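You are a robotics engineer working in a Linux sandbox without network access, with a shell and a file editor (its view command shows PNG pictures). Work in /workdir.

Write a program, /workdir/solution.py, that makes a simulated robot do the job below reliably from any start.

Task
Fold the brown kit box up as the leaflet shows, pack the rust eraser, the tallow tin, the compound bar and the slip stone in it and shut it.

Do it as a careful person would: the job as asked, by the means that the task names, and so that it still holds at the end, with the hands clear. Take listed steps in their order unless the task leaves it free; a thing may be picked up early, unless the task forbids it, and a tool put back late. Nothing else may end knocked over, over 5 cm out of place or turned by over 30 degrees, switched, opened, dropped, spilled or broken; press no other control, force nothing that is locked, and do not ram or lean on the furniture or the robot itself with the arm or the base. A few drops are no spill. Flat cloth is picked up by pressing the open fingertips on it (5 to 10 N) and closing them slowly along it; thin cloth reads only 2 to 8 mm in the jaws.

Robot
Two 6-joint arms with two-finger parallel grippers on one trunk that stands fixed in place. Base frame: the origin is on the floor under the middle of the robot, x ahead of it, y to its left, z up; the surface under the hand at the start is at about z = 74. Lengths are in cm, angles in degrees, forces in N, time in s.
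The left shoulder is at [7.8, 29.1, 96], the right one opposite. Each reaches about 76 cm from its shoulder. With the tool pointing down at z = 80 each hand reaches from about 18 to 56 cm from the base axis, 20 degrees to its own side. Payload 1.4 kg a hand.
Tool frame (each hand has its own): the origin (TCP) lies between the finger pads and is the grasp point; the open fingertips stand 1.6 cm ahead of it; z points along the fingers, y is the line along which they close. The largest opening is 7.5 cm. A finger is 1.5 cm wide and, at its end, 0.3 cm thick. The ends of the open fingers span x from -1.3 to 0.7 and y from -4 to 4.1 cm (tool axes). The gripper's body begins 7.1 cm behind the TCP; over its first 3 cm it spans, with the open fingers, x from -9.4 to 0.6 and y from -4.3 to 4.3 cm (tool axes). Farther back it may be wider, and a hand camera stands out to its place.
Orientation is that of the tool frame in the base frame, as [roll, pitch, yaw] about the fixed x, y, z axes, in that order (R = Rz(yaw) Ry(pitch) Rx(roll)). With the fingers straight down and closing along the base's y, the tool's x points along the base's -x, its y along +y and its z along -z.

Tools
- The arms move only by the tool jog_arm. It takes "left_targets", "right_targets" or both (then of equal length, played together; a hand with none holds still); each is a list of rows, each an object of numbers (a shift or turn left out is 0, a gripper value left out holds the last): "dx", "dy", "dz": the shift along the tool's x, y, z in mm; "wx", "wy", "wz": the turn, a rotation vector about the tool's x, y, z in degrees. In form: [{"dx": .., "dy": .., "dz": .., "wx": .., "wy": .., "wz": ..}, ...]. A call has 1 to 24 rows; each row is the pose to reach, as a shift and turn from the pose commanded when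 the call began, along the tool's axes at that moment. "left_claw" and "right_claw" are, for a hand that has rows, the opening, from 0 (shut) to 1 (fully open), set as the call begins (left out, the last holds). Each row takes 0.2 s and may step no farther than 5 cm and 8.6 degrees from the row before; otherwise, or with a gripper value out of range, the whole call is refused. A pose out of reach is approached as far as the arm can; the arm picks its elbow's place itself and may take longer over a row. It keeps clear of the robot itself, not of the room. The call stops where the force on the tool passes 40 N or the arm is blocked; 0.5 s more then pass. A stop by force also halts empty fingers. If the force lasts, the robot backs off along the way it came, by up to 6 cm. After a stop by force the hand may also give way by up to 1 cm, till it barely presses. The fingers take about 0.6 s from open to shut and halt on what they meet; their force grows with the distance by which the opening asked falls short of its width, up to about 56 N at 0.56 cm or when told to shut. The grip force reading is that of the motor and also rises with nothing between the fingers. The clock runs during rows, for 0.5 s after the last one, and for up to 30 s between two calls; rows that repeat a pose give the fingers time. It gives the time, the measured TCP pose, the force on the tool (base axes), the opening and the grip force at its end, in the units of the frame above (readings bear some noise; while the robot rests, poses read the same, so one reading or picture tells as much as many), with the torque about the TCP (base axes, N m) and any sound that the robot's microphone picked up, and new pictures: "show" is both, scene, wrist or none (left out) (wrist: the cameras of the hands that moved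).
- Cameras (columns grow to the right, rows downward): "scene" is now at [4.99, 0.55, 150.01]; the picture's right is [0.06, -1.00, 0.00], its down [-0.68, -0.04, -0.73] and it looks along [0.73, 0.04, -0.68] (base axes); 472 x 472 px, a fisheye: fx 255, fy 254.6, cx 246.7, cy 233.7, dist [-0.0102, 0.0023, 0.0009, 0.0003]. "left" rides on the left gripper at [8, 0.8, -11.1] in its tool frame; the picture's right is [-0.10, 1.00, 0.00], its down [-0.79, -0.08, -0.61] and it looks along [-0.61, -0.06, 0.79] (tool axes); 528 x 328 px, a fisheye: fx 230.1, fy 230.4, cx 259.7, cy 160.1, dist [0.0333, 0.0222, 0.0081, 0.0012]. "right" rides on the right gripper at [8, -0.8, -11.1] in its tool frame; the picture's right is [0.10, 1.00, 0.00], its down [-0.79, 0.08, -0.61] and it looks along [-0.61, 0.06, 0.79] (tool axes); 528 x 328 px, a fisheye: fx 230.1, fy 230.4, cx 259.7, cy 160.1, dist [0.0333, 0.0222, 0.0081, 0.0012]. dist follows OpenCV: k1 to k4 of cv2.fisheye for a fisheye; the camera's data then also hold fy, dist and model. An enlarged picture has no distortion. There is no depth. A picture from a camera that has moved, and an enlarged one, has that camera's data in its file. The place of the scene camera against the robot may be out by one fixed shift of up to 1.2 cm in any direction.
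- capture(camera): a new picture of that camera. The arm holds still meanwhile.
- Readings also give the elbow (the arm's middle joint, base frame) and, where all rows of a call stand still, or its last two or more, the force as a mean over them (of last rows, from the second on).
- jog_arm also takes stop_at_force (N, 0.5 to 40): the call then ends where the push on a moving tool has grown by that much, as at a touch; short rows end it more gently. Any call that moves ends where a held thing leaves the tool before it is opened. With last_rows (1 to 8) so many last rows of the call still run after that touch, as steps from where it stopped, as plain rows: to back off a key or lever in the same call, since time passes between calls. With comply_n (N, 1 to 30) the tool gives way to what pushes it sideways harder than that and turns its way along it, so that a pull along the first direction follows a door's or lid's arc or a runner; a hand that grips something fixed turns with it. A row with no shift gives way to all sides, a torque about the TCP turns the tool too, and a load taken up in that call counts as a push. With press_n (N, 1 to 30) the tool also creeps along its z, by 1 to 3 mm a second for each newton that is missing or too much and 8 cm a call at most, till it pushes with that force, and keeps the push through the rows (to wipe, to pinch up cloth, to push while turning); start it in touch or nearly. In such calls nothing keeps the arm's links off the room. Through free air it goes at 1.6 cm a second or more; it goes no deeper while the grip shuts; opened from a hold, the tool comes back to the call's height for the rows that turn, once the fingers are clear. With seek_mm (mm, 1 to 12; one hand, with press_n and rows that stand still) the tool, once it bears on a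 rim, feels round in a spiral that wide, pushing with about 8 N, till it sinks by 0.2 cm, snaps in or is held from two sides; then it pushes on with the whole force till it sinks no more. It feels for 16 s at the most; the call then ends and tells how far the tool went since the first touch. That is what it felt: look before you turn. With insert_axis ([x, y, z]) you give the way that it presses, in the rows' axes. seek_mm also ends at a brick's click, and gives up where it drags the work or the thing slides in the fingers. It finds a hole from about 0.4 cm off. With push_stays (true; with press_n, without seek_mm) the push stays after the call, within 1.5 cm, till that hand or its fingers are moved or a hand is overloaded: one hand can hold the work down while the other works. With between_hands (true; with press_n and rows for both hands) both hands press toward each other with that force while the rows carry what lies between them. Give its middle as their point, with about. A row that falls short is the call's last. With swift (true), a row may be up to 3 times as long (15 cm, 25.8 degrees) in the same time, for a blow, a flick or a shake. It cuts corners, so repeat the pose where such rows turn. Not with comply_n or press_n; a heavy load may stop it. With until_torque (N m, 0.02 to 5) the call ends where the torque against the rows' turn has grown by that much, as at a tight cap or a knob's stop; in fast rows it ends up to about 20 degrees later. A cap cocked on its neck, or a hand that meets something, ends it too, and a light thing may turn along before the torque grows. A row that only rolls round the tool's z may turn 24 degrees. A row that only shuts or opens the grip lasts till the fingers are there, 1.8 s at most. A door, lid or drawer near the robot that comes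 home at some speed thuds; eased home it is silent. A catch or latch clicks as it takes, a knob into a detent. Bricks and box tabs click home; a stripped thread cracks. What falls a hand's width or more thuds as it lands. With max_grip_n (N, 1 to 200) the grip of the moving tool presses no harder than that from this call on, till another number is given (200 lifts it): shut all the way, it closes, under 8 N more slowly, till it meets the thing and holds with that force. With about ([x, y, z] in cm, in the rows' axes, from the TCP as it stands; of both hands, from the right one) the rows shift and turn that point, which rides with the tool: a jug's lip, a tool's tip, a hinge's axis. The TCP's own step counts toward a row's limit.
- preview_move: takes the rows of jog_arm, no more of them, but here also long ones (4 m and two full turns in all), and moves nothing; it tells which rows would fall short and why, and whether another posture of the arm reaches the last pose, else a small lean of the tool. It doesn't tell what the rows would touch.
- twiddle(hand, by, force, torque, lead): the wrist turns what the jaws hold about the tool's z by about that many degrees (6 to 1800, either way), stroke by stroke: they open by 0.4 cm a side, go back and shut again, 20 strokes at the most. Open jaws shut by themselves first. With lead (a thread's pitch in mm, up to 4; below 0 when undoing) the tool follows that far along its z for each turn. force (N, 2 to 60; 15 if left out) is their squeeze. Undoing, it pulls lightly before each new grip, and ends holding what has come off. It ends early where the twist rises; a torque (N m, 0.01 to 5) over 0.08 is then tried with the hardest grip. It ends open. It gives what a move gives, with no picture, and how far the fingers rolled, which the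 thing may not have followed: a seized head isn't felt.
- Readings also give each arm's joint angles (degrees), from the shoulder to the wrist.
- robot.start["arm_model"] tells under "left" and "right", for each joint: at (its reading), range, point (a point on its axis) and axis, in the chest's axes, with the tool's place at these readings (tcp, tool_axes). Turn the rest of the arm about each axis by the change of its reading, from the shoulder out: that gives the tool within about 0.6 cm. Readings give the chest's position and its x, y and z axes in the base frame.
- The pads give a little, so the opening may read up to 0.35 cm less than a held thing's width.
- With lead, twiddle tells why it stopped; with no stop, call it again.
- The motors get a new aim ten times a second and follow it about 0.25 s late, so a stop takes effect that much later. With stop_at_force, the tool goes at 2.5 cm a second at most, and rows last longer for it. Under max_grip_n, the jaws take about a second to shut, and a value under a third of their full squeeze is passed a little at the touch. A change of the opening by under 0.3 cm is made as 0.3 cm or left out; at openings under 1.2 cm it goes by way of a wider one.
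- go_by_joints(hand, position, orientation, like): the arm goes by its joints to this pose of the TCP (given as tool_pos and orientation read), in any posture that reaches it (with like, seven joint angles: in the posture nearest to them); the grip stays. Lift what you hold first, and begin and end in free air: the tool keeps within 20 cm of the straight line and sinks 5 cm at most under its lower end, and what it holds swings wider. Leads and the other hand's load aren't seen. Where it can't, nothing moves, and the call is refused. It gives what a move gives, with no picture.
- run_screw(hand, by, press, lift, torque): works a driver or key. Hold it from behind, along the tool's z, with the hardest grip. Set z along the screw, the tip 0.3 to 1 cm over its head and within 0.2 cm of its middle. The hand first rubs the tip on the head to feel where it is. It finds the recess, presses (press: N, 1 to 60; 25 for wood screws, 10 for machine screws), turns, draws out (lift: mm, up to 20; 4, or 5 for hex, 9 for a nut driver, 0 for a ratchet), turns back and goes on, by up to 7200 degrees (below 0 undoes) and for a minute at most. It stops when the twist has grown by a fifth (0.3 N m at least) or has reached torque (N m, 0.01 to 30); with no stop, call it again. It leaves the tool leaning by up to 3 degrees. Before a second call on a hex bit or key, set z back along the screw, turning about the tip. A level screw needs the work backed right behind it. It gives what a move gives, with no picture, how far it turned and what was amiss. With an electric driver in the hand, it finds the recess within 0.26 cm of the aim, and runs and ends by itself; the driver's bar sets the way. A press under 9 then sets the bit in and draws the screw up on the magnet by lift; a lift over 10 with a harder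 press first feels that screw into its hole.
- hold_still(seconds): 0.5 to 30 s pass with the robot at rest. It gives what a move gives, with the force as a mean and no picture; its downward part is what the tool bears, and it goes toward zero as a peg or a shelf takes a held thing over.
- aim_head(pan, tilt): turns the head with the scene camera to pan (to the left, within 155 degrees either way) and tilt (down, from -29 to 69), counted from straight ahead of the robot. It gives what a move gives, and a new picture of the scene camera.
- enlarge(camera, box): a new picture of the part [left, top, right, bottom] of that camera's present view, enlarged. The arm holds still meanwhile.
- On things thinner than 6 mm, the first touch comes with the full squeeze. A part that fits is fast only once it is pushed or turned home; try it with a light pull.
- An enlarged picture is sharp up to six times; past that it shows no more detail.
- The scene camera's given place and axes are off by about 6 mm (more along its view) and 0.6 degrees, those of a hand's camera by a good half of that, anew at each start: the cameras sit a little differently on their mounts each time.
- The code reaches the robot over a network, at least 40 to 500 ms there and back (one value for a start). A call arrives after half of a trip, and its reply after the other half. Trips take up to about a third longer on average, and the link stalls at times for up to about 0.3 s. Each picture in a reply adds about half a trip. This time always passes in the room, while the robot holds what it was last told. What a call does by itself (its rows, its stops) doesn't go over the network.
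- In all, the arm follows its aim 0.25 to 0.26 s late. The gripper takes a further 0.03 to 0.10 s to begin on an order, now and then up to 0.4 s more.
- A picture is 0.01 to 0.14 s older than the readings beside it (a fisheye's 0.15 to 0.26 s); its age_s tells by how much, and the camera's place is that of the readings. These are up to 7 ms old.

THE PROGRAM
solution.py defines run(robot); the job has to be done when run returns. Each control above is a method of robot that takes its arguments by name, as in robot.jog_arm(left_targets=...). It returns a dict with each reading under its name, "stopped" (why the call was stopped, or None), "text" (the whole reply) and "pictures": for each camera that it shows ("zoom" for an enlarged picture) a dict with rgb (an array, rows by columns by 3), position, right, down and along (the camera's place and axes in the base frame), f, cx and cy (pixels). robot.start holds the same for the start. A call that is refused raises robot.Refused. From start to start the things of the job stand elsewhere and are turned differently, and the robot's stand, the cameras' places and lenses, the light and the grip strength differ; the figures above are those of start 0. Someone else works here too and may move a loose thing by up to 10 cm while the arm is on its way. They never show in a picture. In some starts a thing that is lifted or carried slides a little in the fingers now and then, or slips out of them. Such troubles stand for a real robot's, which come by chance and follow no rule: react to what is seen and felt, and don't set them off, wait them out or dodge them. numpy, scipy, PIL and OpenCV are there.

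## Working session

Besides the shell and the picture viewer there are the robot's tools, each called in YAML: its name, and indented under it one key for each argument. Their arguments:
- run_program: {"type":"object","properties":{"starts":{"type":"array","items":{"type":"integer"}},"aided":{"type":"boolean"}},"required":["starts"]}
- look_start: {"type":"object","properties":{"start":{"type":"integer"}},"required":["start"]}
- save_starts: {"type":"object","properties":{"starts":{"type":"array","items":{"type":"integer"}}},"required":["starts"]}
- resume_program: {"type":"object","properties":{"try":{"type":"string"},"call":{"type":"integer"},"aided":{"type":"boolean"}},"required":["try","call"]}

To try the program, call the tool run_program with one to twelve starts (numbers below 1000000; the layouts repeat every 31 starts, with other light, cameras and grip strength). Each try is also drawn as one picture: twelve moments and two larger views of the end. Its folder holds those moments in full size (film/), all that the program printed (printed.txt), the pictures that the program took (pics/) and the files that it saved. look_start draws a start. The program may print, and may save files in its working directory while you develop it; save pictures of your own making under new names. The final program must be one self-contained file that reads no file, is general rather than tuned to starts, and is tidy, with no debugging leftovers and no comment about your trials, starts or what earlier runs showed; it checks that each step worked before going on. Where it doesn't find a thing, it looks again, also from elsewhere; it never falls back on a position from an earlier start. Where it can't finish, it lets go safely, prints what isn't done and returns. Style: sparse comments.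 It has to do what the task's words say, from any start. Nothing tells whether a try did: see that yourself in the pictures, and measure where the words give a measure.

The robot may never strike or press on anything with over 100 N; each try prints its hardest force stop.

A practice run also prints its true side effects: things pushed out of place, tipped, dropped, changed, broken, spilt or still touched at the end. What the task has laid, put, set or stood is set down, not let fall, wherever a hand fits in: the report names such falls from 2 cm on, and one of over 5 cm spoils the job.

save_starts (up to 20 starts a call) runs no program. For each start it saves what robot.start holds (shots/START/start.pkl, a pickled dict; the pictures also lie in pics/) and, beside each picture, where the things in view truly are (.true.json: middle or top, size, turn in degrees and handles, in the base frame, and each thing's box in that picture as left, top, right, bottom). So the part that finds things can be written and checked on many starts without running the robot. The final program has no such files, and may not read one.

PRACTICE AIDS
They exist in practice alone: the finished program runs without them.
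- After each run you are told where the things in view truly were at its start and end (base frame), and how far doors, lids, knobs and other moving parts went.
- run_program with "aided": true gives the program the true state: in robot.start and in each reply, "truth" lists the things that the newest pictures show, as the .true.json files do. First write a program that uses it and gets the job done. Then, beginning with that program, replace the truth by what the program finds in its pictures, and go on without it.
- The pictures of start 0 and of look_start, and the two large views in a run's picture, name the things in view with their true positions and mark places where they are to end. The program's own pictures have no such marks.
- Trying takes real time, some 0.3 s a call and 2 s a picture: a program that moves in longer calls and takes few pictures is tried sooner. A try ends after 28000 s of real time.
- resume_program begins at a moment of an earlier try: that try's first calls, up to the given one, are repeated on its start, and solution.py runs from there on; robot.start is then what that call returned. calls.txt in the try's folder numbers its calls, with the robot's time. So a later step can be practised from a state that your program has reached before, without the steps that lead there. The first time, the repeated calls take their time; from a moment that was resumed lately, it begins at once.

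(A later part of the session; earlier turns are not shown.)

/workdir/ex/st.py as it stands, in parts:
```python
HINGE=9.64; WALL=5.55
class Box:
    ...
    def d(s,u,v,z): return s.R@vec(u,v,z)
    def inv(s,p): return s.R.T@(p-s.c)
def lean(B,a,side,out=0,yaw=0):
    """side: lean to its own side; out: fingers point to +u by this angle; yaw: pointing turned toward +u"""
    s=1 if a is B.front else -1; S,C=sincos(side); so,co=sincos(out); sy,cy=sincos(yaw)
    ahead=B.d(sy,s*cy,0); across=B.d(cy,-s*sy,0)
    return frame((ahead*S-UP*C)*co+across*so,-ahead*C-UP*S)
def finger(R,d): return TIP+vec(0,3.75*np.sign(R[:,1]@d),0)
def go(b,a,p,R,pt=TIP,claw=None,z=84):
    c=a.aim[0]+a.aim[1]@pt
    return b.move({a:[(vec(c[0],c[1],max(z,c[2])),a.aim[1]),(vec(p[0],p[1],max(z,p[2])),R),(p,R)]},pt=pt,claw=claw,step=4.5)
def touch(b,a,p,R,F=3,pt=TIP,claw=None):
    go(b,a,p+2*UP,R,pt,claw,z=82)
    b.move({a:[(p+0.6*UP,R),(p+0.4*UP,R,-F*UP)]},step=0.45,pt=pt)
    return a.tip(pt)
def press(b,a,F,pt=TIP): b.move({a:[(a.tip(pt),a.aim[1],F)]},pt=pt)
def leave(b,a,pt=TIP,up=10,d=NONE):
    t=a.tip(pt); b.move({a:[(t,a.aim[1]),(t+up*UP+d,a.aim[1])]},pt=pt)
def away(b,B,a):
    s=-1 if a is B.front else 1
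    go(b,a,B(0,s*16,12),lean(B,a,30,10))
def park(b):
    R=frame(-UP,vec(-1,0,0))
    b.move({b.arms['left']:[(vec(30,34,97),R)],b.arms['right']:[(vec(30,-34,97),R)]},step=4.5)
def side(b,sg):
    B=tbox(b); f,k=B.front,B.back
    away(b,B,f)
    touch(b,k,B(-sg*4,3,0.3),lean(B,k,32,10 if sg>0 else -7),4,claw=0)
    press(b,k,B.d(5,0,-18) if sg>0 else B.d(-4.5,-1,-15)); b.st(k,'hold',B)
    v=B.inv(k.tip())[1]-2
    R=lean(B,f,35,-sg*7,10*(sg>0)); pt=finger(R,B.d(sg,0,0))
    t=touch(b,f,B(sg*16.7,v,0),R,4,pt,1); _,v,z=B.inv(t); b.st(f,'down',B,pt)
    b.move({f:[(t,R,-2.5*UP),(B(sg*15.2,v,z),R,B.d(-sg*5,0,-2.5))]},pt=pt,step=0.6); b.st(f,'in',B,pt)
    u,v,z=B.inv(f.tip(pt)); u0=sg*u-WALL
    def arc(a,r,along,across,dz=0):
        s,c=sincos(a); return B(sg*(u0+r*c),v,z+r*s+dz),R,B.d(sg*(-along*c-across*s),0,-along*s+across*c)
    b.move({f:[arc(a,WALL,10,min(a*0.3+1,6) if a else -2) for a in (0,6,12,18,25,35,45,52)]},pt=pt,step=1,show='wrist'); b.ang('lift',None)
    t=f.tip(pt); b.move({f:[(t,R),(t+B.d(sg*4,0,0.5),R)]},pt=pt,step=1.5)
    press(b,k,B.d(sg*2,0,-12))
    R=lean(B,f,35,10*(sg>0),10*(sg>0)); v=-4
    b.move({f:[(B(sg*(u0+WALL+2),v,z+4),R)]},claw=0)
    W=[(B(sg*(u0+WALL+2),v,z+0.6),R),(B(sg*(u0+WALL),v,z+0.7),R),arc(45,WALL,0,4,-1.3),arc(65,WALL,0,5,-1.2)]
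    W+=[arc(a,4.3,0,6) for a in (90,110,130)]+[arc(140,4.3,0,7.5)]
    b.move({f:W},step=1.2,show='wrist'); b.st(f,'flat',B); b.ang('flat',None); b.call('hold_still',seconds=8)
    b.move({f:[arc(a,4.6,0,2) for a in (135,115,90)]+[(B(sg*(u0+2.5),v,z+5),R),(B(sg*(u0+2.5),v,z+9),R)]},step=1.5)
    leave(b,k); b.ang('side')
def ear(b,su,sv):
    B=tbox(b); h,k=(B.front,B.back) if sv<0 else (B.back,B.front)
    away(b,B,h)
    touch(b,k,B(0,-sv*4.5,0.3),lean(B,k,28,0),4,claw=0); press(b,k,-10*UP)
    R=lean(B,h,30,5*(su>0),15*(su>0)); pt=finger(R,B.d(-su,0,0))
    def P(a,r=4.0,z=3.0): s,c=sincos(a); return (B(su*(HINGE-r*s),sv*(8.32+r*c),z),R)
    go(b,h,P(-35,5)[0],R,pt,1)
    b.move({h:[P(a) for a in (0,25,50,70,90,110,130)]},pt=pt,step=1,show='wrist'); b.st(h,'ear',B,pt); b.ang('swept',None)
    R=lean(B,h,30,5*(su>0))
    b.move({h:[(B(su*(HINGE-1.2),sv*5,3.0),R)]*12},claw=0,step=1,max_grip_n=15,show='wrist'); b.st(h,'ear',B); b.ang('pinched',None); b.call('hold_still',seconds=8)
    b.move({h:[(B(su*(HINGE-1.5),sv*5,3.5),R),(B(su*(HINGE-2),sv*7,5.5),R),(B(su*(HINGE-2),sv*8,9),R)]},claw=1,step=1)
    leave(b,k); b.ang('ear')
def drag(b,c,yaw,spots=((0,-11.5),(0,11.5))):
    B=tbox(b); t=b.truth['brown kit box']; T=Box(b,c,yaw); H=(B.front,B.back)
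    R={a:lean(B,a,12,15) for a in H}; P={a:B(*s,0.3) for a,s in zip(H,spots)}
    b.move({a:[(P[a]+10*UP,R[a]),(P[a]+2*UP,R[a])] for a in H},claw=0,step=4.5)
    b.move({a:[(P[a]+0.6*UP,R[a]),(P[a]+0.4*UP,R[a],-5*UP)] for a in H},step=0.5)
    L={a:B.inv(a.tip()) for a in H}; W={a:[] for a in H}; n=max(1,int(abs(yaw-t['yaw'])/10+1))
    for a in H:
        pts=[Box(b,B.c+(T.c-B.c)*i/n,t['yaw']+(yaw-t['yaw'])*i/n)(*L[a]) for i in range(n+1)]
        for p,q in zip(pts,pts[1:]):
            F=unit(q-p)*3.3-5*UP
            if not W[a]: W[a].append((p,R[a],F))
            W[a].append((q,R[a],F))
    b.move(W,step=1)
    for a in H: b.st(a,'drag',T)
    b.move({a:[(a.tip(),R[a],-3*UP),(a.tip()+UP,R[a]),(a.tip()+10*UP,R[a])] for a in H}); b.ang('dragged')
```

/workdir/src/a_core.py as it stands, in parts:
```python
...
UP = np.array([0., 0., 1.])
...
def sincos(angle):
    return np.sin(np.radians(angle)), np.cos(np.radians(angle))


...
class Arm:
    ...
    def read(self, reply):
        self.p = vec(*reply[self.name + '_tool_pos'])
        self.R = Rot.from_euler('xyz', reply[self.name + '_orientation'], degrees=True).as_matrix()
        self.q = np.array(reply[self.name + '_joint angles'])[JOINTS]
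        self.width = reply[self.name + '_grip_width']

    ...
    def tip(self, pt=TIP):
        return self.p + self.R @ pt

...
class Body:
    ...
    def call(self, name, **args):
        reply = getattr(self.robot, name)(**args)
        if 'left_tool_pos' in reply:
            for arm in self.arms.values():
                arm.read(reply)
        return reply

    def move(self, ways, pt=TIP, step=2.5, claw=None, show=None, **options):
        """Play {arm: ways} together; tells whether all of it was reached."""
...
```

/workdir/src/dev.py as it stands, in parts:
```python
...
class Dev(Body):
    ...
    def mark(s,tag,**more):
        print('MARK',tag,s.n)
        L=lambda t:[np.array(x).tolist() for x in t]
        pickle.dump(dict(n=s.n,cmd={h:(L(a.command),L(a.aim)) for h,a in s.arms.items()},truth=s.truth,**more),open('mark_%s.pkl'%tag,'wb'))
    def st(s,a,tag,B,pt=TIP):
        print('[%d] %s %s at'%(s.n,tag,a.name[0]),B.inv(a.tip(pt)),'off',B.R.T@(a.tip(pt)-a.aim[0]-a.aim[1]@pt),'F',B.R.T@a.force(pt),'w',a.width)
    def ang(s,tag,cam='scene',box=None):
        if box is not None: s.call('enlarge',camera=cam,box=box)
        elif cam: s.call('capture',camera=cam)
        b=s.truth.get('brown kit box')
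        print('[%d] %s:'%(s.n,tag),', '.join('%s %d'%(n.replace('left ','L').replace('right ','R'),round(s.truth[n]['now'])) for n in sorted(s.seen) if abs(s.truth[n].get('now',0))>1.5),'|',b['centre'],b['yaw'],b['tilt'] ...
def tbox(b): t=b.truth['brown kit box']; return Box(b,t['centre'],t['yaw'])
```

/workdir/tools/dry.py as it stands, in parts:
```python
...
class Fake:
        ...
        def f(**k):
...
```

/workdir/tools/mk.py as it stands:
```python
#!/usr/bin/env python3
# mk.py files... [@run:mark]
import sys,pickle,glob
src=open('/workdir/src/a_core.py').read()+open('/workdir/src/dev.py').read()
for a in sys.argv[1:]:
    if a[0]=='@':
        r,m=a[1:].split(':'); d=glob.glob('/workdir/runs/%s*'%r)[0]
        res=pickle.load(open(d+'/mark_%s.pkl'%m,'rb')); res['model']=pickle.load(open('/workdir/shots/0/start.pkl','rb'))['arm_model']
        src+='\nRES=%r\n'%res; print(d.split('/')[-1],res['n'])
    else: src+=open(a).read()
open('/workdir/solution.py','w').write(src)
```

View /tmp/a.png

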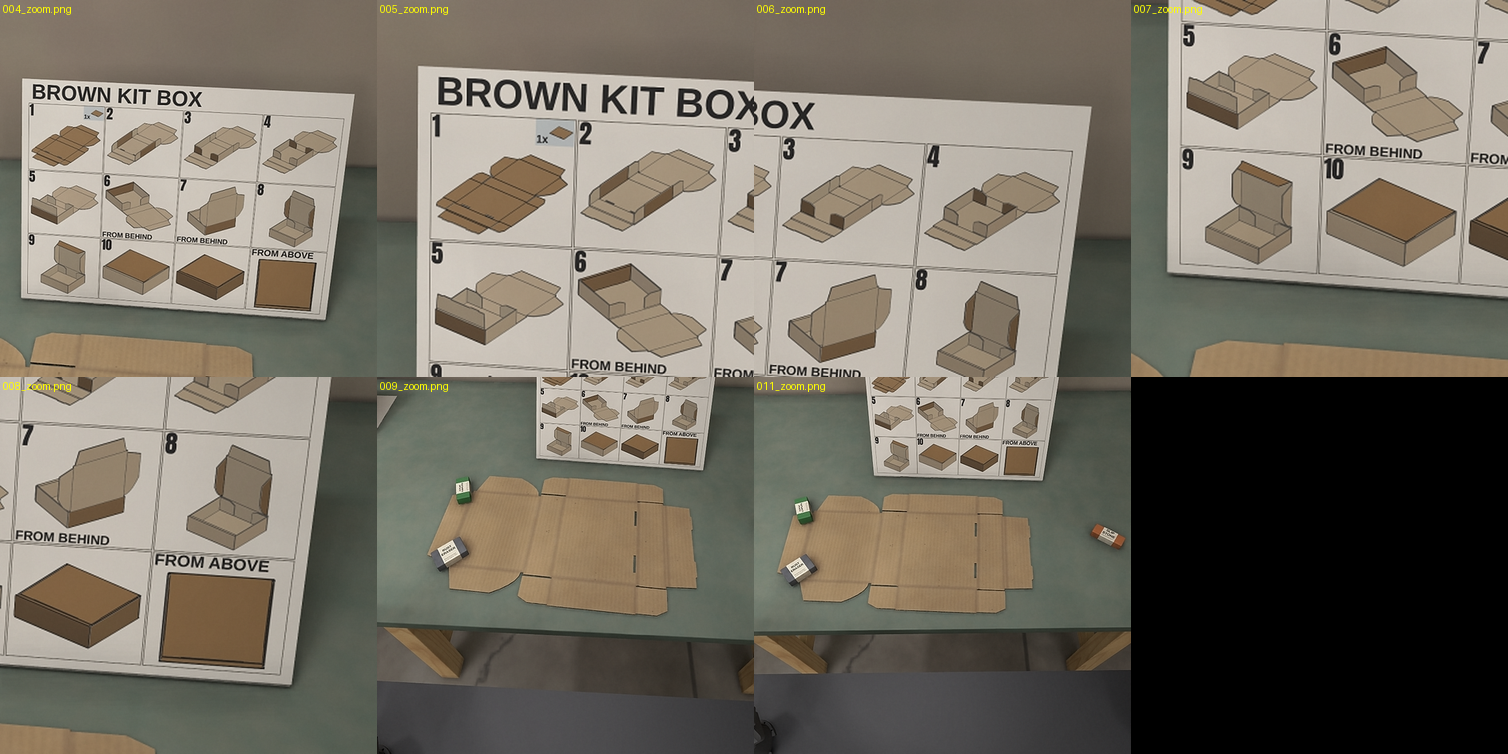

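```bash
cd /workdir; python3 - <<'E'
s=open('ex/st.py').read()
a=s.index('def side('); z=s.index('def ear(')
new='''def side(b,sg,hold=20):
    B=tbox(b); f,k=B.front,B.back
    away(b,B,f)
    touch(b,k,B(-sg*4,4,0.3),lean(B,k,34,10 if sg>0 else -7),4,claw=0)
    press(b,k,B.d(5,0,-18) if sg>0 else B.d(-4.5,-1,-15)); b.st(k,'hold',B)
    v=B.inv(k.tip())[1]-4
    R=lean(B,f,35,-sg*13,15*sg); pt=finger(R,B.d(sg,0,0))
    t=touch(b,f,B(sg*16.7,v,0),R,4,pt,1); _,v,z=B.inv(t); b.st(f,'down',B,pt)
    b.move({f:[(t,R,-2.5*UP),(B(sg*15.2,v,z),R,B.d(-sg*5,0,-2.5))]},pt=pt,step=0.6); b.st(f,'in',B,pt)
    u,v,z=B.inv(f.tip(pt)); u0=sg*u-WALL
    def arc(a,r,along,across,dz=0):
        s,c=sincos(a); return B(sg*(u0+r*c),v,z+r*s+dz),R,B.d(sg*(-along*c-across*s),0,-along*s+across*c)
    b.move({f:[arc(a,WALL,10,min(a*0.3+1,6) if a else -2) for a in (0,6,12,18)]},pt=pt,step=1,show='wrist'); b.ang('lift',None); b.st(f,'18',B,pt)
    b.move({f:[arc(a,WALL,9,5.5) for a in (25,35,45,52)]},pt=pt,step=1,show='wrist'); b.ang('lift',None); b.st(f,'52',B,pt)
    t=f.tip(pt); b.move({f:[(t,R),(t+B.d(sg*4,0,0.5),R)]},pt=pt,step=1.5)
    press(b,k,B.d(sg*2,0,-12))
    R=lean(B,f,35,10*(sg>0),10*(sg>0)); v=-4
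    b.move({f:[(B(sg*(u0+WALL+2),v,z+4),R)]},claw=0)
    W=[(B(sg*(u0+WALL+2),v,z+0.6),R),(B(sg*(u0+WALL),v,z+0.7),R),arc(45,WALL,0,4,-1.3),arc(65,WALL,0,5,-1.2)]
    W+=[arc(a,4.3,0,6) for a in (90,110,130)]+[arc(140,4.3,0,7.5)]
    b.move({f:W},step=1.2,show='wrist'); b.st(f,'flat',B); b.ang('flat',None); b.call('hold_still',seconds=hold)
    b.move({f:[arc(a,4.6,0,2) for a in (135,115,90)]+[(B(sg*(u0+2.5),v,z+5),R),(B(sg*(u0+2.5),v,z+9),R)]},step=1.5)
    leave(b,k); b.ang('side')
'''
open('ex/st.py','w').write(s[:a]+new+s[z:])
E
cat > ex/e13.py <<'E'
def run(robot):
    b=Dev(robot); park(b); b.ang('start')
    drag(b,(40,-7),0); park(b); b.ang('d'); b.mark('drag')
    side(b,1,30); park(b); b.ang('s'); b.mark('far')
    side(b,-1,30); park(b); b.ang('s'); b.mark('near')
E
tools/mk.py ex/st.py ex/e13.py; python3 tools/dry.py 40 -7 0; cat ex/e11.py
```

```text
MARK drag 6
MARK far 23
   ! 31 side:270 run:312 [('arms', 0.6, 'qc', 'body', 'finger', 3.0)]
   ! 33 side:272 run:312 [('arms', 1.8, 'qc', 'body', 'finger', 1.0)]
   ! 36 side:278 run:312 [('limit', 3.0, 'r', 'j2', 1.0)]
MARK near 40
def run(robot):
    b=Dev(robot)
    side(b,-1); b.mark('sides')
    ear(b,-1,-1); ear(b,1,-1); b.mark('ear2'); ear(b,1,1); ear(b,-1,1); b.mark('ears')
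```

run_program:
  starts: [1]
  aided: true

```text
start 1: the program ran to its end; ended at 169 s after 47 calls; force stops 0; side effects: none; picture: runs/026_start1/film.png
truly, at the start (base frame, cm): brown kit box middle [43.0, -5.8, 74.1], turned 5.0 degrees; rust eraser middle [28.8, 29.8, 75.0], turned -16.0 degrees; brown kit box inside top [43.0, -5.7, 74.3], turned 5.0 degrees; tallow tin middle [32.6, -39.8, 75.0], turned 162.0 degrees; compound bar middle [45.7, 39.8, 75.0], turned -84.0 degrees; slip stone middle [56.1, -33.9, 74.9], turned 162.0 degrees; brown kit box left front ear middle [31.7, -18.2, 74.1], turned to -0.0 degrees (shut 90.0, open 0.0); brown kit box left side middle [30.7, -7.0, 74.1], turned to 0.0 degrees (shut 90.0, open 0.0); brown kit box left back ear middle [29.6, 4.2, 74.1], turned to 0.0 degrees (shut 90.0, open 0.0); brown kit box left lid wing middle [29.6, 15.7, 74.1], turned to 0.0 degrees (shut 90.0, open 0.0); brown kit box front wall middle [44.1, -17.2, 74.1], turned to -0.0 degrees (shut 90.0, open 0.0); brown kit box wall top middle [44.4, -20.3, 74.1], turned to -0.0 degrees (shut 90.0, open 0.0); brown kit box inner wall middle [44.7, -23.3, 74.1], turned to -0.0 degrees (shut 90.0, open 0.0); brown kit box back wall middle [41.9, 5.5, 74.1], turned to -0.0 degrees (shut 90.0, open 0.0); brown kit box lid middle [40.9, 16.4, 74.1], turned to 0.0 degrees (shut 90.0, open 0.0); brown kit box lid flap middle [39.9, 26.8, 74.1], turned to 0.0 degrees (shut 90.0, open 0.0)
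truly, at the end (base frame, cm): brown kit box middle [41.2, -7.2, 74.2], turned 4.0 degrees; rust eraser middle [28.7, 29.8, 75.0], turned -17.0 degrees; brown kit box inside top [41.2, -7.0, 74.3], turned 4.0 degrees; tallow tin middle [32.6, -39.8, 75.0], turned 162.0 degrees; compound bar middle [45.7, 39.8, 75.0], turned -84.0 degrees; slip stone middle [56.1, -33.9, 74.9], turned 162.0 degrees; brown kit box lid flap middle [39.0, 25.5, 74.1], turned to -0.0 degrees (shut 90.0, open 0.0); brown kit box left front ear middle [29.6, -19.3, 74.2], turned to -0.0 degrees (shut 90.0, open 0.0); brown kit box inner wall middle [42.4, -24.7, 74.2], turned to -0.0 degrees (shut 90.0, open 0.0); brown kit box wall top middle [42.2, -21.7, 74.2], turned to 0.2 degrees (shut 90.0, open 0.0); brown kit box front wall middle [42.0, -18.6, 74.2], turned to -0.0 degrees (shut 90.0, open 0.0); brown kit box left lid wing middle [28.3, 14.7, 74.2], turned to 0.1 degrees (shut 90.0, open 0.0); brown kit box lid middle [39.7, 15.1, 74.2], turned to -0.0 degrees (shut 90.0, open 0.0); brown kit box left side middle [28.8, -8.0, 74.2], turned to 0.0 degrees (shut 90.0, open 0.0); brown kit box right lid wing middle [51.0, 16.2, 74.2], turned to 0.1 degrees (shut 90.0, open 0.0); brown kit box right front ear middle [54.4, -17.6, 74.2], turned to -0.0 degrees (shut 90.0, open 0.0)
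truly, parts that move: brown kit box left front ear turns from 90 (shut) to 0 (open) degrees: -0 at the start, -0 to -0 on the way, -0 at the end; brown kit box left side turns from 90 (shut) to 0 (open) degrees: 0 at the start, 0 to 0.1 on the way, 0 at the end; brown kit box left back ear turns from 90 (shut) to 0 (open) degrees: 0 at the start, 0 to 0.1 on the way, 0.1 at the end; brown kit box left lid wing turns from 90 (shut) to 0 (open) degrees: 0 at the start, 0 to 0.2 on the way, 0.1 at the end; brown kit box front wall turns from 90 (shut) to 0 (open) degrees: -0 at the start, -0 to 0.1 on the way, -0 at the end; brown kit box wall top turns from 90 (shut) to 0 (open) degrees: -0 at the start, -0 to 0.2 on the way, 0.2 at the end; brown kit box inner wall turns from 90 (shut) to 0 (open) degrees: -0 at the start, -0 to -0 on the way, -0 at the end; brown kit box back wall turns from 90 (shut) to 0 (open) degrees: -0 at the start, -0 to 0.1 on the way, 0 at the end
[2] start:  | [43.0, -5.8, 74.1] 5.0 0
[5] drag r at [ -0.3 -11.7   0.7] off [-0.1 -0.  -0. ] F [-2.9 -0.9 -4.9] w 0.0
[5] drag l at [-0.4 11.6  0.4] off [-0.1 -0.2  0. ] F [-2.4 -1.7 -5. ] w 0.0
[7] dragged:  | [40.8, -6.9, 74.2] 3.0 0
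[9] d:  | [40.8, -6.9, 74.2] 3.0 0
MARK drag 9
[13] hold l at [-3.8  4.5  0.6] off [ 0.2  0.4 -0.3] F [  4.5  -0.1 -17.1] w 0.0
[15] down r at [16.8  0.4  0.8] off [ 0.1 -0.1  0.4] F [ 0.   0.7 -5.4] w 7.49
[16] in r at [15.2  0.2  0.8] off [-0.  -0.2 -0.1] F [-5.1  0.1 -2.5] w 7.49
[17] lift: Rside 16 | [40.8, -6.9, 74.1] 3.0 0
[17] 18 r at [14.7  0.3  2.4] off [-0.2  0.1 -0.1] F [-11.3  -0.3   2.8] w 7.49
[18] lift:  | [40.7, -7.0, 74.1] 2.0 0
[18] 52 r at [ 3.9 -1.   1.7] off [-9.1 -1.3 -3.4] F [-0.5  0.3  1.1] w 7.49
[22] flat r at [ 1.2 -4.8  0.9] off [-5.1 -0.8 -2.6] F [-0.3  0.3 -3.4] w 0.0
[22] flat:  | [40.7, -7.0, 74.1] 2.0 0
[26] side:  | [40.7, -7.0, 74.1] 2.0 0
[28] s:  | [40.7, -7.0, 74.1] 2.0 0
MARK far 28
[32] hold l at [3.6 4.3 0.7] off [-0.4  0.1 -0.3] F [ -4.   -1.  -13.4] w 0.0
[34] down r at [-16.7   0.3   0.9] off [-0.   0.   0.5] F [  0.7   3.8 -11.1] w 7.49
[35] in r at [-15.    0.1   0.8] off [ 0.2 -0.3 -0. ] F [ 4.5  1.  -3.8] w 7.49
  [36] stopped in row 7 (right hand): the arm was blocked (hand on something outside); the comman
[36] lift:  | [41.3, -7.2, 74.2] 4.0 0
[36] 18 r at [-15.1  -0.8   2.1] off [ 0. -0.  0.] F [0. 0. 0.] w 7.49
[37] lift:  | [41.3, -7.2, 74.1] 4.0 0
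[37] 52 r at [-4.7  0.6  7.5] off [8.1 0.5 2.3] F [-1.3 -0.3  0.1] w 7.49
[41] flat r at [-2.4 -4.5  4.2] off [ 3.7 -0.5  0.6] F [-0.2  1.1 -3.9] w 0.0
[41] flat:  | [41.3, -7.2, 74.1] 4.0 0
[45] side:  | [41.2, -7.2, 74.2] 4.0 0
[47] s:  | [41.2, -7.2, 74.2] 4.0 0
MARK near 47
```

```bash
cd /workdir; grep -n "stopped in row" -A1 runs/026_start1/printed.txt | head -3; grep -i -m2 blocked runs/026_start1/calls.txt | cut -c1-600; python3 - <<'E'
s=open('ex/st.py').read()
a=s.index('def side('); z=s.index('def ear(')
new='''def catch(b,B,f,sg,v,edge,N):
    R=lean(B,f,35,-sg*13,15*sg); pt=finger(R,B.d(sg,0,0))
    t=touch(b,f,B(sg*(edge+1.5),v,0),R,3,pt,1); _,v,z=B.inv(t); b.st(f,'down',B,pt)
    b.move({f:[(t,R,-2.5*UP),(B(sg*edge,v,z),R,B.d(-sg*N,0,-2.5))]},pt=pt,step=0.6); b.st(f,'in',B,pt)
    return R,pt,B.inv(f.tip(pt))
def prebreak(b,sg,top=36):
    """sets the crease of side sg"""
    B=tbox(b); f,k=B.front,B.back
    away(b,B,f)
    touch(b,k,B(sg*11.3,2,0.3),lean(B,k,34,10 if sg>0 else -7),4,claw=0)
    press(b,k,B.d(-sg*3,0,-15)); b.st(k,'hold',B)
    R,pt,(u,v,z)=catch(b,B,f,-sg,B.inv(k.tip())[1]-1,15.2,5)
    L=2*HINGE+WALL; u0=u+sg*L
    def arc(a,along,across):
        s,c=sincos(a); return B(u0-sg*L*c,v,z+L*s),R,B.d(sg*(along*c+across*s),0,-along*s+across*c)
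    b.move({f:[arc(0,6,-2)]+[arc(a,6,min(0.3+a/8,1.5)) for a in (2,6,12,20,28,top)]},pt=pt,step=1.5,show='both'); b.ang('lift',None); b.st(f,'top',B,pt)
    b.call('hold_still',seconds=2)
    b.move({f:[arc(25,4,0.5),arc(15,2,0),(arc(15,0,0)[0]-B.d(sg*2.5,0,0),R)]},pt=pt,step=2)
    b.move({k:[(k.tip(),k.aim[1],-2*UP),(k.tip()+2*UP,k.aim[1])]},step=1); leave(b,k,up=6); b.ang('set')
def side(b,sg,hold=20):
    B=tbox(b); f,k=B.front,B.back
    away(b,B,f)
    touch(b,k,B(-sg*3,4,0.3),lean(B,k,34,10 if sg>0 else -7),4,claw=0)
    press(b,k,B.d(sg*3,0,-16)); b.st(k,'hold',B)
    R,pt,(u,v,z)=catch(b,B,f,sg,-2,15.1,4); u0=sg*u-WALL+0.1
    def arc(a,F):
        s,c=sincos(a); r=WALL-1.25*np.clip((a-60)/30,0,1); drop=1.2*np.clip((90-a)/30,0,1)
        s2,c2=sincos(max(a,60)); return B(sg*(u0+r*c),v,z+r*s-drop),R,B.d(-sg*F*s2,0,F*c2)
    b.move({f:[arc(15,7),arc(30,7.5),arc(45,6.5),arc(60,6)]},pt=pt,step=1,show='wrist'); b.ang('lift',None); b.st(f,'60',B,pt)
    b.move({f:[arc(a,6) for a in (75,90,110,130)]+[arc(140,7.5)]},pt=pt,step=1.2,show='wrist'); b.st(f,'flat',B,pt); b.ang('flat',None); b.call('hold_still',seconds=hold)
    b.move({f:[arc(a,2) for a in (135,115,90)]+[(B(sg*(u0+2.5),v,z+5),R),(B(sg*(u0+2.5),v,z+9),R)]},pt=pt,step=1.5)
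    leave(b,k); b.ang('side')
'''
open('ex/st.py','w').write(s[:a]+new+s[z:])
E
cat > ex/e13.py <<'E'
def run(robot):
    b=Dev(robot)
    prebreak(b,1); prebreak(b,-1); park(b); b.ang('s'); b.mark('pre')
    side(b,1,30); b.mark('far')
    side(b,-1,30); park(b); b.ang('s'); b.mark('near')
E
tools/mk.py ex/st.py ex/e13.py @026:drag; python3 tools/dry.py 40.8 -6.9 3
```

```text
22:  [36] stopped in row 7 (right hand): the arm was blocked (hand on something outside); the comman
23-[36] lift:  | [41.3, -7.2, 74.2] 4.0 0
026_start1 9
   ! 26 go:244 touch:246 catch:260 [('limit', -1.0, 'r', 'j2', 5.0)]
MARK pre 34
   ! 43 side:287 run:320 [('arms', 0.5, 'q', 'body', 'finger', 8.0)]
   ! 45 side:288 run:320 [('arms', 0.6, 'q', 'body', 'finger', 0.0)]
MARK far 46
   ! 55 side:287 run:321 [('arms', 0.2, 'q', 'body', 'finger', 8.0)]
   ! 57 side:288 run:321 [('arms', 0.3, 'q', 'body', 'finger', 0.0)]
MARK near 59
```

```bash
cd /workdir; sed -i 's/catch(b,B,f,sg,-2,15.1,4)/catch(b,B,f,sg,-3.5,15.1,4)/' ex/st.py; tools/mk.py ex/st.py ex/e13.py @026:drag; python3 tools/dry.py 40.8 -6.9 3
```

```text
026_start1 9
   ! 26 go:244 touch:246 catch:260 [('limit', -1.0, 'r', 'j2', 5.0)]
MARK pre 34
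   ! 43 side:287 run:320 [('arms', 1.7, 'q', 'body', 'finger', 8.0)]
   ! 45 side:288 run:320 [('arms', 1.8, 'q', 'body', 'finger', 0.0)]
MARK far 46
   ! 55 side:287 run:321 [('arms', 1.5, 'q', 'body', 'finger', 8.0)]
   ! 57 side:288 run:321 [('arms', 1.6, 'q', 'body', 'finger', 0.0)]
MARK near 59
```

resume_program:
  try: "026_start1"
  call: 9
  aided: true

```text
start 1: the program ran to its end; ended at 211 s after 56 calls; force stops 0; side effects: none; picture: runs/027_start1/film.png
truly, at the start (base frame, cm): brown kit box middle [43.0, -5.8, 74.1], turned 5.0 degrees; rust eraser middle [28.8, 29.8, 75.0], turned -16.0 degrees; brown kit box inside top [43.0, -5.7, 74.3], turned 5.0 degrees; tallow tin middle [32.6, -39.8, 75.0], turned 162.0 degrees; compound bar middle [45.7, 39.8, 75.0], turned -84.0 degrees; slip stone middle [56.1, -33.9, 74.9], turned 162.0 degrees; brown kit box left front ear middle [31.7, -18.2, 74.1], turned to -0.0 degrees (shut 90.0, open 0.0); brown kit box left side middle [30.7, -7.0, 74.1], turned to 0.0 degrees (shut 90.0, open 0.0); brown kit box left back ear middle [29.6, 4.2, 74.1], turned to 0.0 degrees (shut 90.0, open 0.0); brown kit box left lid wing middle [29.6, 15.7, 74.1], turned to 0.0 degrees (shut 90.0, open 0.0); brown kit box front wall middle [44.1, -17.2, 74.1], turned to -0.0 degrees (shut 90.0, open 0.0); brown kit box wall top middle [44.4, -20.3, 74.1], turned to -0.0 degrees (shut 90.0, open 0.0); brown kit box inner wall middle [44.7, -23.3, 74.1], turned to -0.0 degrees (shut 90.0, open 0.0); brown kit box back wall middle [41.9, 5.5, 74.1], turned to -0.0 degrees (shut 90.0, open 0.0); brown kit box lid middle [40.9, 16.4, 74.1], turned to 0.0 degrees (shut 90.0, open 0.0); brown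 kit box lid flap middle [39.9, 26.8, 74.1], turned to 0.0 degrees (shut 90.0, open 0.0)
truly, at the end (base frame, cm): brown kit box middle [40.9, -7.0, 74.1], turned 3.0 degrees; rust eraser middle [28.4, 29.9, 75.0], turned -19.0 degrees; brown kit box inside top [40.9, -6.8, 74.3], turned 3.0 degrees; tallow tin middle [32.6, -39.8, 75.0], turned 162.0 degrees; compound bar middle [45.7, 39.8, 75.0], turned -84.0 degrees; slip stone middle [56.1, -33.9, 74.9], turned 162.0 degrees; brown kit box left front ear middle [31.4, -18.8, 76.9], turned to -0.8 degrees (shut 90.0, open 0.0); brown kit box lid flap middle [39.2, 25.7, 74.2], turned to 0.0 degrees (shut 90.0, open 0.0); brown kit box inner wall middle [41.8, -24.5, 74.2], turned to -0.0 degrees (shut 90.0, open 0.0); brown kit box wall top middle [41.6, -21.5, 74.2], turned to 0.2 degrees (shut 90.0, open 0.0); brown kit box left lid wing middle [28.4, 15.1, 74.2], turned to 1.3 degrees (shut 90.0, open 0.0); brown kit box front wall middle [41.5, -18.4, 74.2], turned to 0.1 degrees (shut 90.0, open 0.0); brown kit box lid middle [39.7, 15.3, 74.2], turned to -0.1 degrees (shut 90.0, open 0.0); brown kit box left side middle [30.9, -7.5, 76.9], turned to 82.2 degrees (shut 90.0, open 0.0); brown kit box right front ear middle [51.9, -17.6, 76.9], turned to -12.7 degrees (shut 90.0, open 0.0); brown kit box right lid wing middle [51.0, 16.2, 74.2], turned to 1.2 degrees (shut 90.0, open 0.0)
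truly, parts that move: brown kit box left front ear turns from 90 (shut) to 0 (open) degrees: -0 at the start, -6.9 to -0 on the way, -0.8 at the end; brown kit box left side turns from 90 (shut) to 0 (open) degrees: 0 at the start, 0 to 138.1 on the way, 82.2 at the end; brown kit box left back ear turns from 90 (shut) to 0 (open) degrees: 0 at the start, -6.9 to 0.3 on the way, -0.9 at the end; brown kit box left lid wing turns from 90 (shut) to 0 (open) degrees: 0 at the start, 0 to 3.5 on the way, 1.3 at the end; brown kit box front wall turns from 90 (shut) to 0 (open) degrees: -0 at the start, -0 to 0.7 on the way, 0.1 at the end; brown kit box wall top turns from 90 (shut) to 0 (open) degrees: -0 at the start, -0 to 0.2 on the way, 0.2 at the end; brown kit box inner wall turns from 90 (shut) to 0 (open) degrees: -0 at the start, -0 to -0 on the way, -0 at the end; brown kit box back wall turns from 90 (shut) to 0 (open) degrees: -0 at the start, -0 to 10 on the way, 0.1 at the end
   2.3  0.7] off [-0.3  0.1 -0.2] F [ -2.   -0.  -10.2] w 0.0
[15] down r at [-16.6   1.3   0.9] off [0.1 0.1 0.5] F [ 0.6  3.2 -9.3] w 7.49
[16] in r at [-15.    1.    0.8] off [ 0.2 -0.4 -0. ] F [ 4.6  1.7 -4. ] w 7.49
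[17] lift: back wall 10, Lside 6, Rlid wing 4, Rside 33 | [42.6, -6.9, 79.5] 4.0 33
[17] top r at [-10.3   0.4  14.9] off [-0.  -0.6 -0.5] F [ 5.1  0.6 -1.6] w 7.49
[22] set: Rside 10 | [41.0, -7.0, 74.1] 3.0 0
[26] hold l at [-11.    2.3   0.8] off [ 0.2  0.3 -0.2] F [  2.6  -0.1 -14.4] w 0.0
  [27]  right hand out of reach, approached as far as the arm can: row 6 (row 6: the arm can't take that pose from this posture; short by 0.3 cm and 0.0 degrees)
[28] down r at [16.3  1.3  0.8] off [-0.4  0.   0.4] F [ 0.9  0.5 -4.4] w 7.49
[29] in r at [14.9  1.2  0.8] off [-0.3 -0.1 -0. ] F [-4.8  0.1 -3.1] w 7.49
[30] lift: back wall 9, Llid wing 4, Lside 30, Rside 33 | [39.6, -7.1, 79.0] 3.0 30
[30] top r at [ 9.4  1.  14.6] off [-0.7 -0.2 -0.8] F [-4.1 -0.2  0.4] w 7.49
[35] set: Lside 10, Rside 16 | [40.9, -7.0, 74.1] 3.0 0
[37] s: Lside 10 | [40.9, -7.0, 74.1] 3.0 0
MARK pre 37
[41] hold l at [-3.   4.6  0.7] off [ 0.1  0.4 -0.2] F [  2.7  -0.4 -15.6] w 0.0
[43] down r at [16.  -3.6  0.7] off [-0.6 -0.1  0.3] F [ 0.9  0.7 -4.7] w 7.49
[44] in r at [14.9 -3.6  0.8] off [-0.2  0.   0.1] F [-3.5  0.1 -2.9] w 7.49
[45] lift: Lside 10, Rside 71 | [40.9, -7.0, 74.1] 3.0 0
[45] 60 r at [11.4 -3.7  4.6] off [-0.8 -0.1  0.2] F [-2.9  0.5  1.6] w 7.49
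[46] flat r at [ 5.5 -3.6  4.1] off [-0.6  0.   0.5] F [-2.9  1.  -8.5] w 7.49
[46] flat: Lside 10, Rback ear -12, Rfront ear -12, Rside 141 | [40.9, -7.0, 74.1] 3.0 0
[50] side: Lside 10, Rback ear -13, Rfront ear -13, Rside 87 | [40.9, -7.0, 74.1] 3.0 0
MARK far 50
[54] hold l at [2.5 4.1 0.7] off [-0.4  0.1 -0.3] F [ -2.6   0.2 -14.2] w 0.0
[56] down r at [-17.6  -3.9   0.7] off [-1.  -0.4  0.3] F [  1.6   5.7 -13.4] w 7.49
[57] in r at [-15.   -4.    1.1] off [ 0.1 -0.1  0.4] F [ 4.5  3.5 -8.6] w 7.49
[58] lift: Lside 66, Rback ear -13, Rside 87 | [40.9, -7.0, 74.1] 3.0 0
[58] 60 r at [-11.7  -4.1   5.4] off [ 0.6 -0.1  0.7] F [ 5.9  3.7 -3.5] w 7.49
[59] flat r at [-5.8 -4.2  4.3] off [ 0.5 -0.2  0.4] F [ 5.   1.9 -8.3] w 7.49
[59] flat: Lback ear -4, Lfront ear -4, Lside 137, Rback ear -13, Rfront ear -13, Rside 87 | [40.9, -7.0, 74.1] 3.0 0
[63] side: Lside 82, Rback ear -13, Rfront ear -13, Rside 87 | [40.9, -7.0, 74.1] 3.0 0
[65] s: Lside 82, Rfront ear -13 | [40.9, -7.0, 74.1] 3.0 0
MARK near 65
```

```bash
cd /workdir; python3 - <<'E'
s=open('ex/st.py').read()
s=s.replace("""*12},claw=0,step=1,max_grip_n=15,show='wrist'); b.st(h,'ear',B); b.ang('pinched',None); b.call('hold_still',seconds=8)""","""*8},claw=w/7.5,step=1,show='wrist'); b.st(h,'ear',B); b.ang('pinched',None)""").replace("def ear(b,su,sv):","def ear(b,su,sv,w=1.2):")
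open('ex/st.py','w').write(s)
E
cat > ex/e13.py <<'E'
def run(robot):
    b=Dev(robot)
    ear(b,-1,-1); ear(b,1,-1); b.mark('ear2'); ear(b,1,1); ear(b,-1,1); park(b); b.ang('e',box=[120,120,380,380]); b.mark('ears')
E
tools/mk.py ex/st.py ex/e13.py @027:near; python3 tools/dry.py 40.8 -6.9 3
```

```text
027_start1 65
   ! 73 ear:300 run:319 [('arms', 1.5, 'q', 'body', 'finger', 0.0)]
   ! 82 ear:300 run:319 [('arms', 1.2, 'q', 'body', 'finger', 0.0)]
MARK ear2 83
   ! 91 ear:300 run:319 [('arms', 1.2, 'q', 'finger', 'body', 0.0)]
   ! 100 ear:300 run:319 [('arms', 1.5, 'q', 'finger', 'body', 0.0)]
MARK ears 102
```

resume_program:
  try: "027_start1"
  call: 65
  aided: true

```text
start 1: the program ran to its end; ended at 308 s after 42 calls; force stops 0; side effects: none; picture: runs/028_start1/film.png
truly, at the start (base frame, cm): brown kit box middle [43.0, -5.8, 74.1], turned 5.0 degrees; rust eraser middle [28.8, 29.8, 75.0], turned -16.0 degrees; brown kit box inside top [43.0, -5.7, 74.3], turned 5.0 degrees; tallow tin middle [32.6, -39.8, 75.0], turned 162.0 degrees; compound bar middle [45.7, 39.8, 75.0], turned -84.0 degrees; slip stone middle [56.1, -33.9, 74.9], turned 162.0 degrees; brown kit box left front ear middle [31.7, -18.2, 74.1], turned to -0.0 degrees (shut 90.0, open 0.0); brown kit box left side middle [30.7, -7.0, 74.1], turned to 0.0 degrees (shut 90.0, open 0.0); brown kit box left back ear middle [29.6, 4.2, 74.1], turned to 0.0 degrees (shut 90.0, open 0.0); brown kit box left lid wing middle [29.6, 15.7, 74.1], turned to 0.0 degrees (shut 90.0, open 0.0); brown kit box front wall middle [44.1, -17.2, 74.1], turned to -0.0 degrees (shut 90.0, open 0.0); brown kit box wall top middle [44.4, -20.3, 74.1], turned to -0.0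 degrees (shut 90.0, open 0.0); brown kit box inner wall middle [44.7, -23.3, 74.1], turned to -0.0 degrees (shut 90.0, open 0.0); brown kit box back wall middle [41.9, 5.5, 74.1], turned to -0.0 degrees (shut 90.0, open 0.0); brown kit box lid middle [40.9, 16.4, 74.1], turned to 0.0 degrees (shut 90.0, open 0.0); brown kit box lid flap middle [39.9, 26.8, 74.1], turned to 0.0 degrees (shut 90.0, open 0.0)
truly, at the end (base frame, cm): brown kit box middle [38.0, -7.4, 74.1], turned 10.0 degrees; rust eraser middle [27.6, 30.2, 75.0], turned -28.0 degrees; brown kit box inside top [37.9, -7.2, 74.3], turned 10.0 degrees; tallow tin middle [32.6, -39.8, 75.0], turned 162.0 degrees; compound bar middle [45.7, 39.8, 75.0], turned -84.0 degrees; slip stone middle [56.1, -33.9, 74.9], turned 162.0 degrees; brown kit box left front ear middle [30.1, -20.2, 76.9], turned to 0.5 degrees (shut 90.0, open 0.0); brown kit box lid flap middle [32.3, 24.9, 74.1], turned to 0.0 degrees (shut 90.0, open 0.0); brown kit box inner wall middle [41.0, -24.6, 74.3], turned to 1.1 degrees (shut 90.0, open 0.0); brown kit box wall top middle [40.5, -21.7, 74.2], turned to 0.9 degrees (shut 90.0, open 0.0); brown kit box front wall middle [39.9, -18.6, 74.2], turned to 0.2 degrees (shut 90.0, open 0.0); brown kit box lid middle [34.1, 14.6, 74.2], turned to -0.0 degrees (shut 90.0, open 0.0); brown kit box left lid wing middle [22.9, 13.0, 74.2], turned to 1.2 degrees (shut 90.0, open 0.0); brown kit box left side middle [28.1, -9.1, 76.9], turned to 82.2 degrees (shut 90.0, open 0.0); brown kit box right lid wing middle [45.2, 16.9, 74.2], turned to 1.1 degrees (shut 90.0, open 0.0); brown kit box right front ear middle [49.3, -16.8, 76.9], turned to 5.2 degrees (shut 90.0, open 0.0)
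truly, parts that move: brown kit box left front ear turns from 90 (shut) to 0 (open) degrees: -0 at the start, -6.9 to 4.6 on the way, 0.5 at the end; brown kit box left side turns from 90 (shut) to 0 (open) degrees: 0 at the start, 0 to 138.1 on the way, 82.2 at the end; brown kit box left back ear turns from 90 (shut) to 0 (open) degrees: 0 at the start, -6.9 to 1.1 on the way, 1.1 at the end; brown kit box left lid wing turns from 90 (shut) to 0 (open) degrees: 0 at the start, 0 to 3.5 on the way, 1.2 at the end; brown kit box front wall turns from 90 (shut) to 0 (open) degrees: -0 at the start, -5.6 to 0.7 on the way, 0.2 at the end; brown kit box wall top turns from 90 (shut) to 0 (open) degrees: -0 at the start, -0 to 2.5 on the way, 0.9 at the end; brown kit box inner wall turns from 90 (shut) to 0 (open) degrees: -0 at the start, -0 to 1.7 on the way, 1.1 at the end; brown kit box back wall turns from 90 (shut) to 0 (open) degrees: -0 at the start, -2.7 to 10 on the way, 0 at the end
[71] ear r at [-9.1 -7.8  2.4] off [-2.5 -2.  -0.6] F [ 4.1  4.9 -6.8] w 7.49
[71] swept: Lfront ear 5, Lside 109, Rback ear -13, Rside 87 | [41.0, -6.9, 74.2] 3.0 0
[72] ear r at [-9.9 -5.6  3.1] off [-1.5 -0.6  0.1] F [ 2.2  2.6 -5.5] w 1.15
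[72] pinched: Lfront ear 2, Lside 105, Rback ear -13, Rside 87 | [41.0, -6.9, 74.1] 3.0 0
[75] ear: Lside 82, Rback ear -13, Rside 87 | [41.6, -7.0, 74.1] 6.0 0
[81] ear r at [ 8.4 -9.7  3.5] off [ 1.8 -4.   0.5] F [-0.6  7.2 -3.5] w 7.45
[81] swept: front wall -6, inner wall 2, Lside 82, Rback ear -13, Rfront ear 26, Rside 104, wall top 2 | [41.5, -6.7, 74.4] 6.0 1
[82] ear r at [10.1 -6.6  3.9] off [ 1.6 -1.6  0.9] F [-0.8  3.1 -2.6] w 1.22
[82] pinched: front wall -3, Lside 82, Rback ear -13, Rfront ear 18, Rside 104 | [41.5, -6.7, 74.3] 6.0 1
[85] ear: Lside 82, Rback ear -13, Rfront ear 6, Rside 87 | [40.8, -6.6, 74.1] 3.0 0
MARK ear2 85
[91] ear l at [8.7 8.5 3.5] off [2.1 2.7 0.5] F [-1.6 -5.6 -3.7] w 7.42
[91] swept: back wall -3, Lside 82, Rback ear 22, Rfront ear 5, Rside 101 | [40.3, -7.6, 74.2] 2.0 1
[92] ear l at [9.8 5.6 3.7] off [1.4 0.6 0.7] F [-1.2 -1.4 -1.7] w 1.22
[92] pinched: Lside 82, Rback ear 9, Rfront ear 5, Rside 102 | [40.3, -7.6, 74.2] 2.0 0
[95] ear: Lside 82, Rback ear 6, Rfront ear 5, Rside 87 | [38.0, -7.3, 74.1] 10.0 0
  [100]  left hand out of reach, approached as far as the arm can: row 5 (row 5: the arm would meet the robot's body; short by 1.4 cm and 1.0 degrees)
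  [101]  left hand out of reach, approached as far as the arm can: row 1 (row 1: the arm would meet the robot's body; short by 0.7 cm and 0.0 degrees)
[101] ear l at [-11.1  12.6  10.2] off [ 0. -0. -0.] F [0. 0. 0.] w 7.49
[101] swept: Lside 82, Rfront ear 5, Rside 87 | [38.0, -7.3, 74.1] 10.0 0
[102] ear l at [-9.2  6.   2.6] off [-0.7  1.  -0.4] F [ 0.8 -1.  -1.5] w 1.19
[102] pinched: Lside 98, Rfront ear 5, Rside 87 | [38.0, -7.4, 74.1] 10.0 0
[105] ear: Lside 82, Rfront ear 5, Rside 87 | [38.0, -7.4, 74.1] 10.0 0
[107] e: Lside 82, Rfront ear 5 | [38.0, -7.4, 74.1] 10.0 0
MARK ears 107
```

```bash
cd /workdir; python3 - <<'E'
s=open('ex/st.py').read()
a=s.index('def ear('); z=s.index('def drag(')
new='''def clamp(b,B,k,su,v,F=14):
    R=lean(B,k,32,-4*su)
    go(b,k,B(su*(HINGE+0.2),v,1.8),R,claw=0.6)
    b.move({k:[(B(su*HINGE,v,1.5),R)]*3},claw=0)
    t=k.tip(); b.move({k:[(t,R,-3*UP),(t-0.5*UP,R,-F*UP)]},step=1.5); b.st(k,'clamp',B)
def unclamp(b,k):
    t=k.tip(); b.move({k:[(t,k.aim[1])]})
    b.move({k:[(t,k.aim[1])]*2+[(t+9*UP,k.aim[1])]},claw=0.6)
def ear(b,su,sv,w=1.2):
    B=tbox(b); h,k=(B.front,B.back) if sv<0 else (B.back,B.front)
    away(b,B,h)
    clamp(b,B,k,su,-sv*4)
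    R=lean(B,h,30,0,10*(su>0)); pt=finger(R,B.d(-su,0,0))
    def P(a,F,r=4.0,z=2.5):
        s,c=sincos(a); return (B(su*(HINGE-r*s+1.2*max(c,0)),sv*(8.32+r*c+0.9*s),z),R,B.d(-su*F*c,-sv*F*s,0))
    go(b,h,P(-30,0,4.6)[0],R,pt,1)
    b.move({h:[P(-10,0),P(5,4),P(15,6),P(35,6),P(55,6)]},pt=pt,step=1,show='wrist'); b.st(h,'ear',B,pt); b.ang('half',None)
    b.move({h:[P(a,6) for a in (75,95,115,135)]},pt=pt,step=1,show='wrist'); b.st(h,'ear',B,pt); b.ang('swept',None)
    R=lean(B,h,30,0)
    b.move({h:[(B(su*(HINGE-w/2),sv*5,2.8),R)]*6},claw=w/7.5,step=1,show='wrist'); b.st(h,'ear',B); b.ang('pinched',None)
    b.move({h:[(B(su*(HINGE-2),sv*5,3.5),R),(B(su*(HINGE-2),sv*7,5.5),R),(B(su*(HINGE-2),sv*8,9),R)]},claw=1,step=1)
    unclamp(b,k); b.ang('ear')
'''
open('ex/st.py','w').write(s[:a]+new+s[z:])
E
tools/mk.py ex/st.py ex/e13.py @027:near; python3 tools/dry.py 40.8 -6.9 3
```

```text
027_start1 65
   ! 73 ear:309 run:329 [('arms', 1.8, 'q', 'body', 'finger', 3.0)]
   ! 74 ear:310 run:329 [('arms', 1.7, 'q', 'body', 'finger', 0.0)]
   ! 84 ear:309 run:329 [('arms', 1.8, 'q', 'body', 'finger', 3.0)]
   ! 85 ear:310 run:329 [('arms', 1.7, 'q', 'body', 'finger', 0.0)]
MARK ear2 87
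   ! 95 ear:309 run:329 [('arms', 1.8, 'q', 'finger', 'body', 3.0)]
   ! 96 ear:310 run:329 [('arms', 1.7, 'q', 'finger', 'body', 0.0)]
   ! 106 ear:309 run:329 [('arms', 1.8, 'q', 'finger', 'body', 3.0)]
   ! 107 ear:310 run:329 [('arms', 1.7, 'q', 'finger', 'body', 0.0)]
MARK ears 110
```

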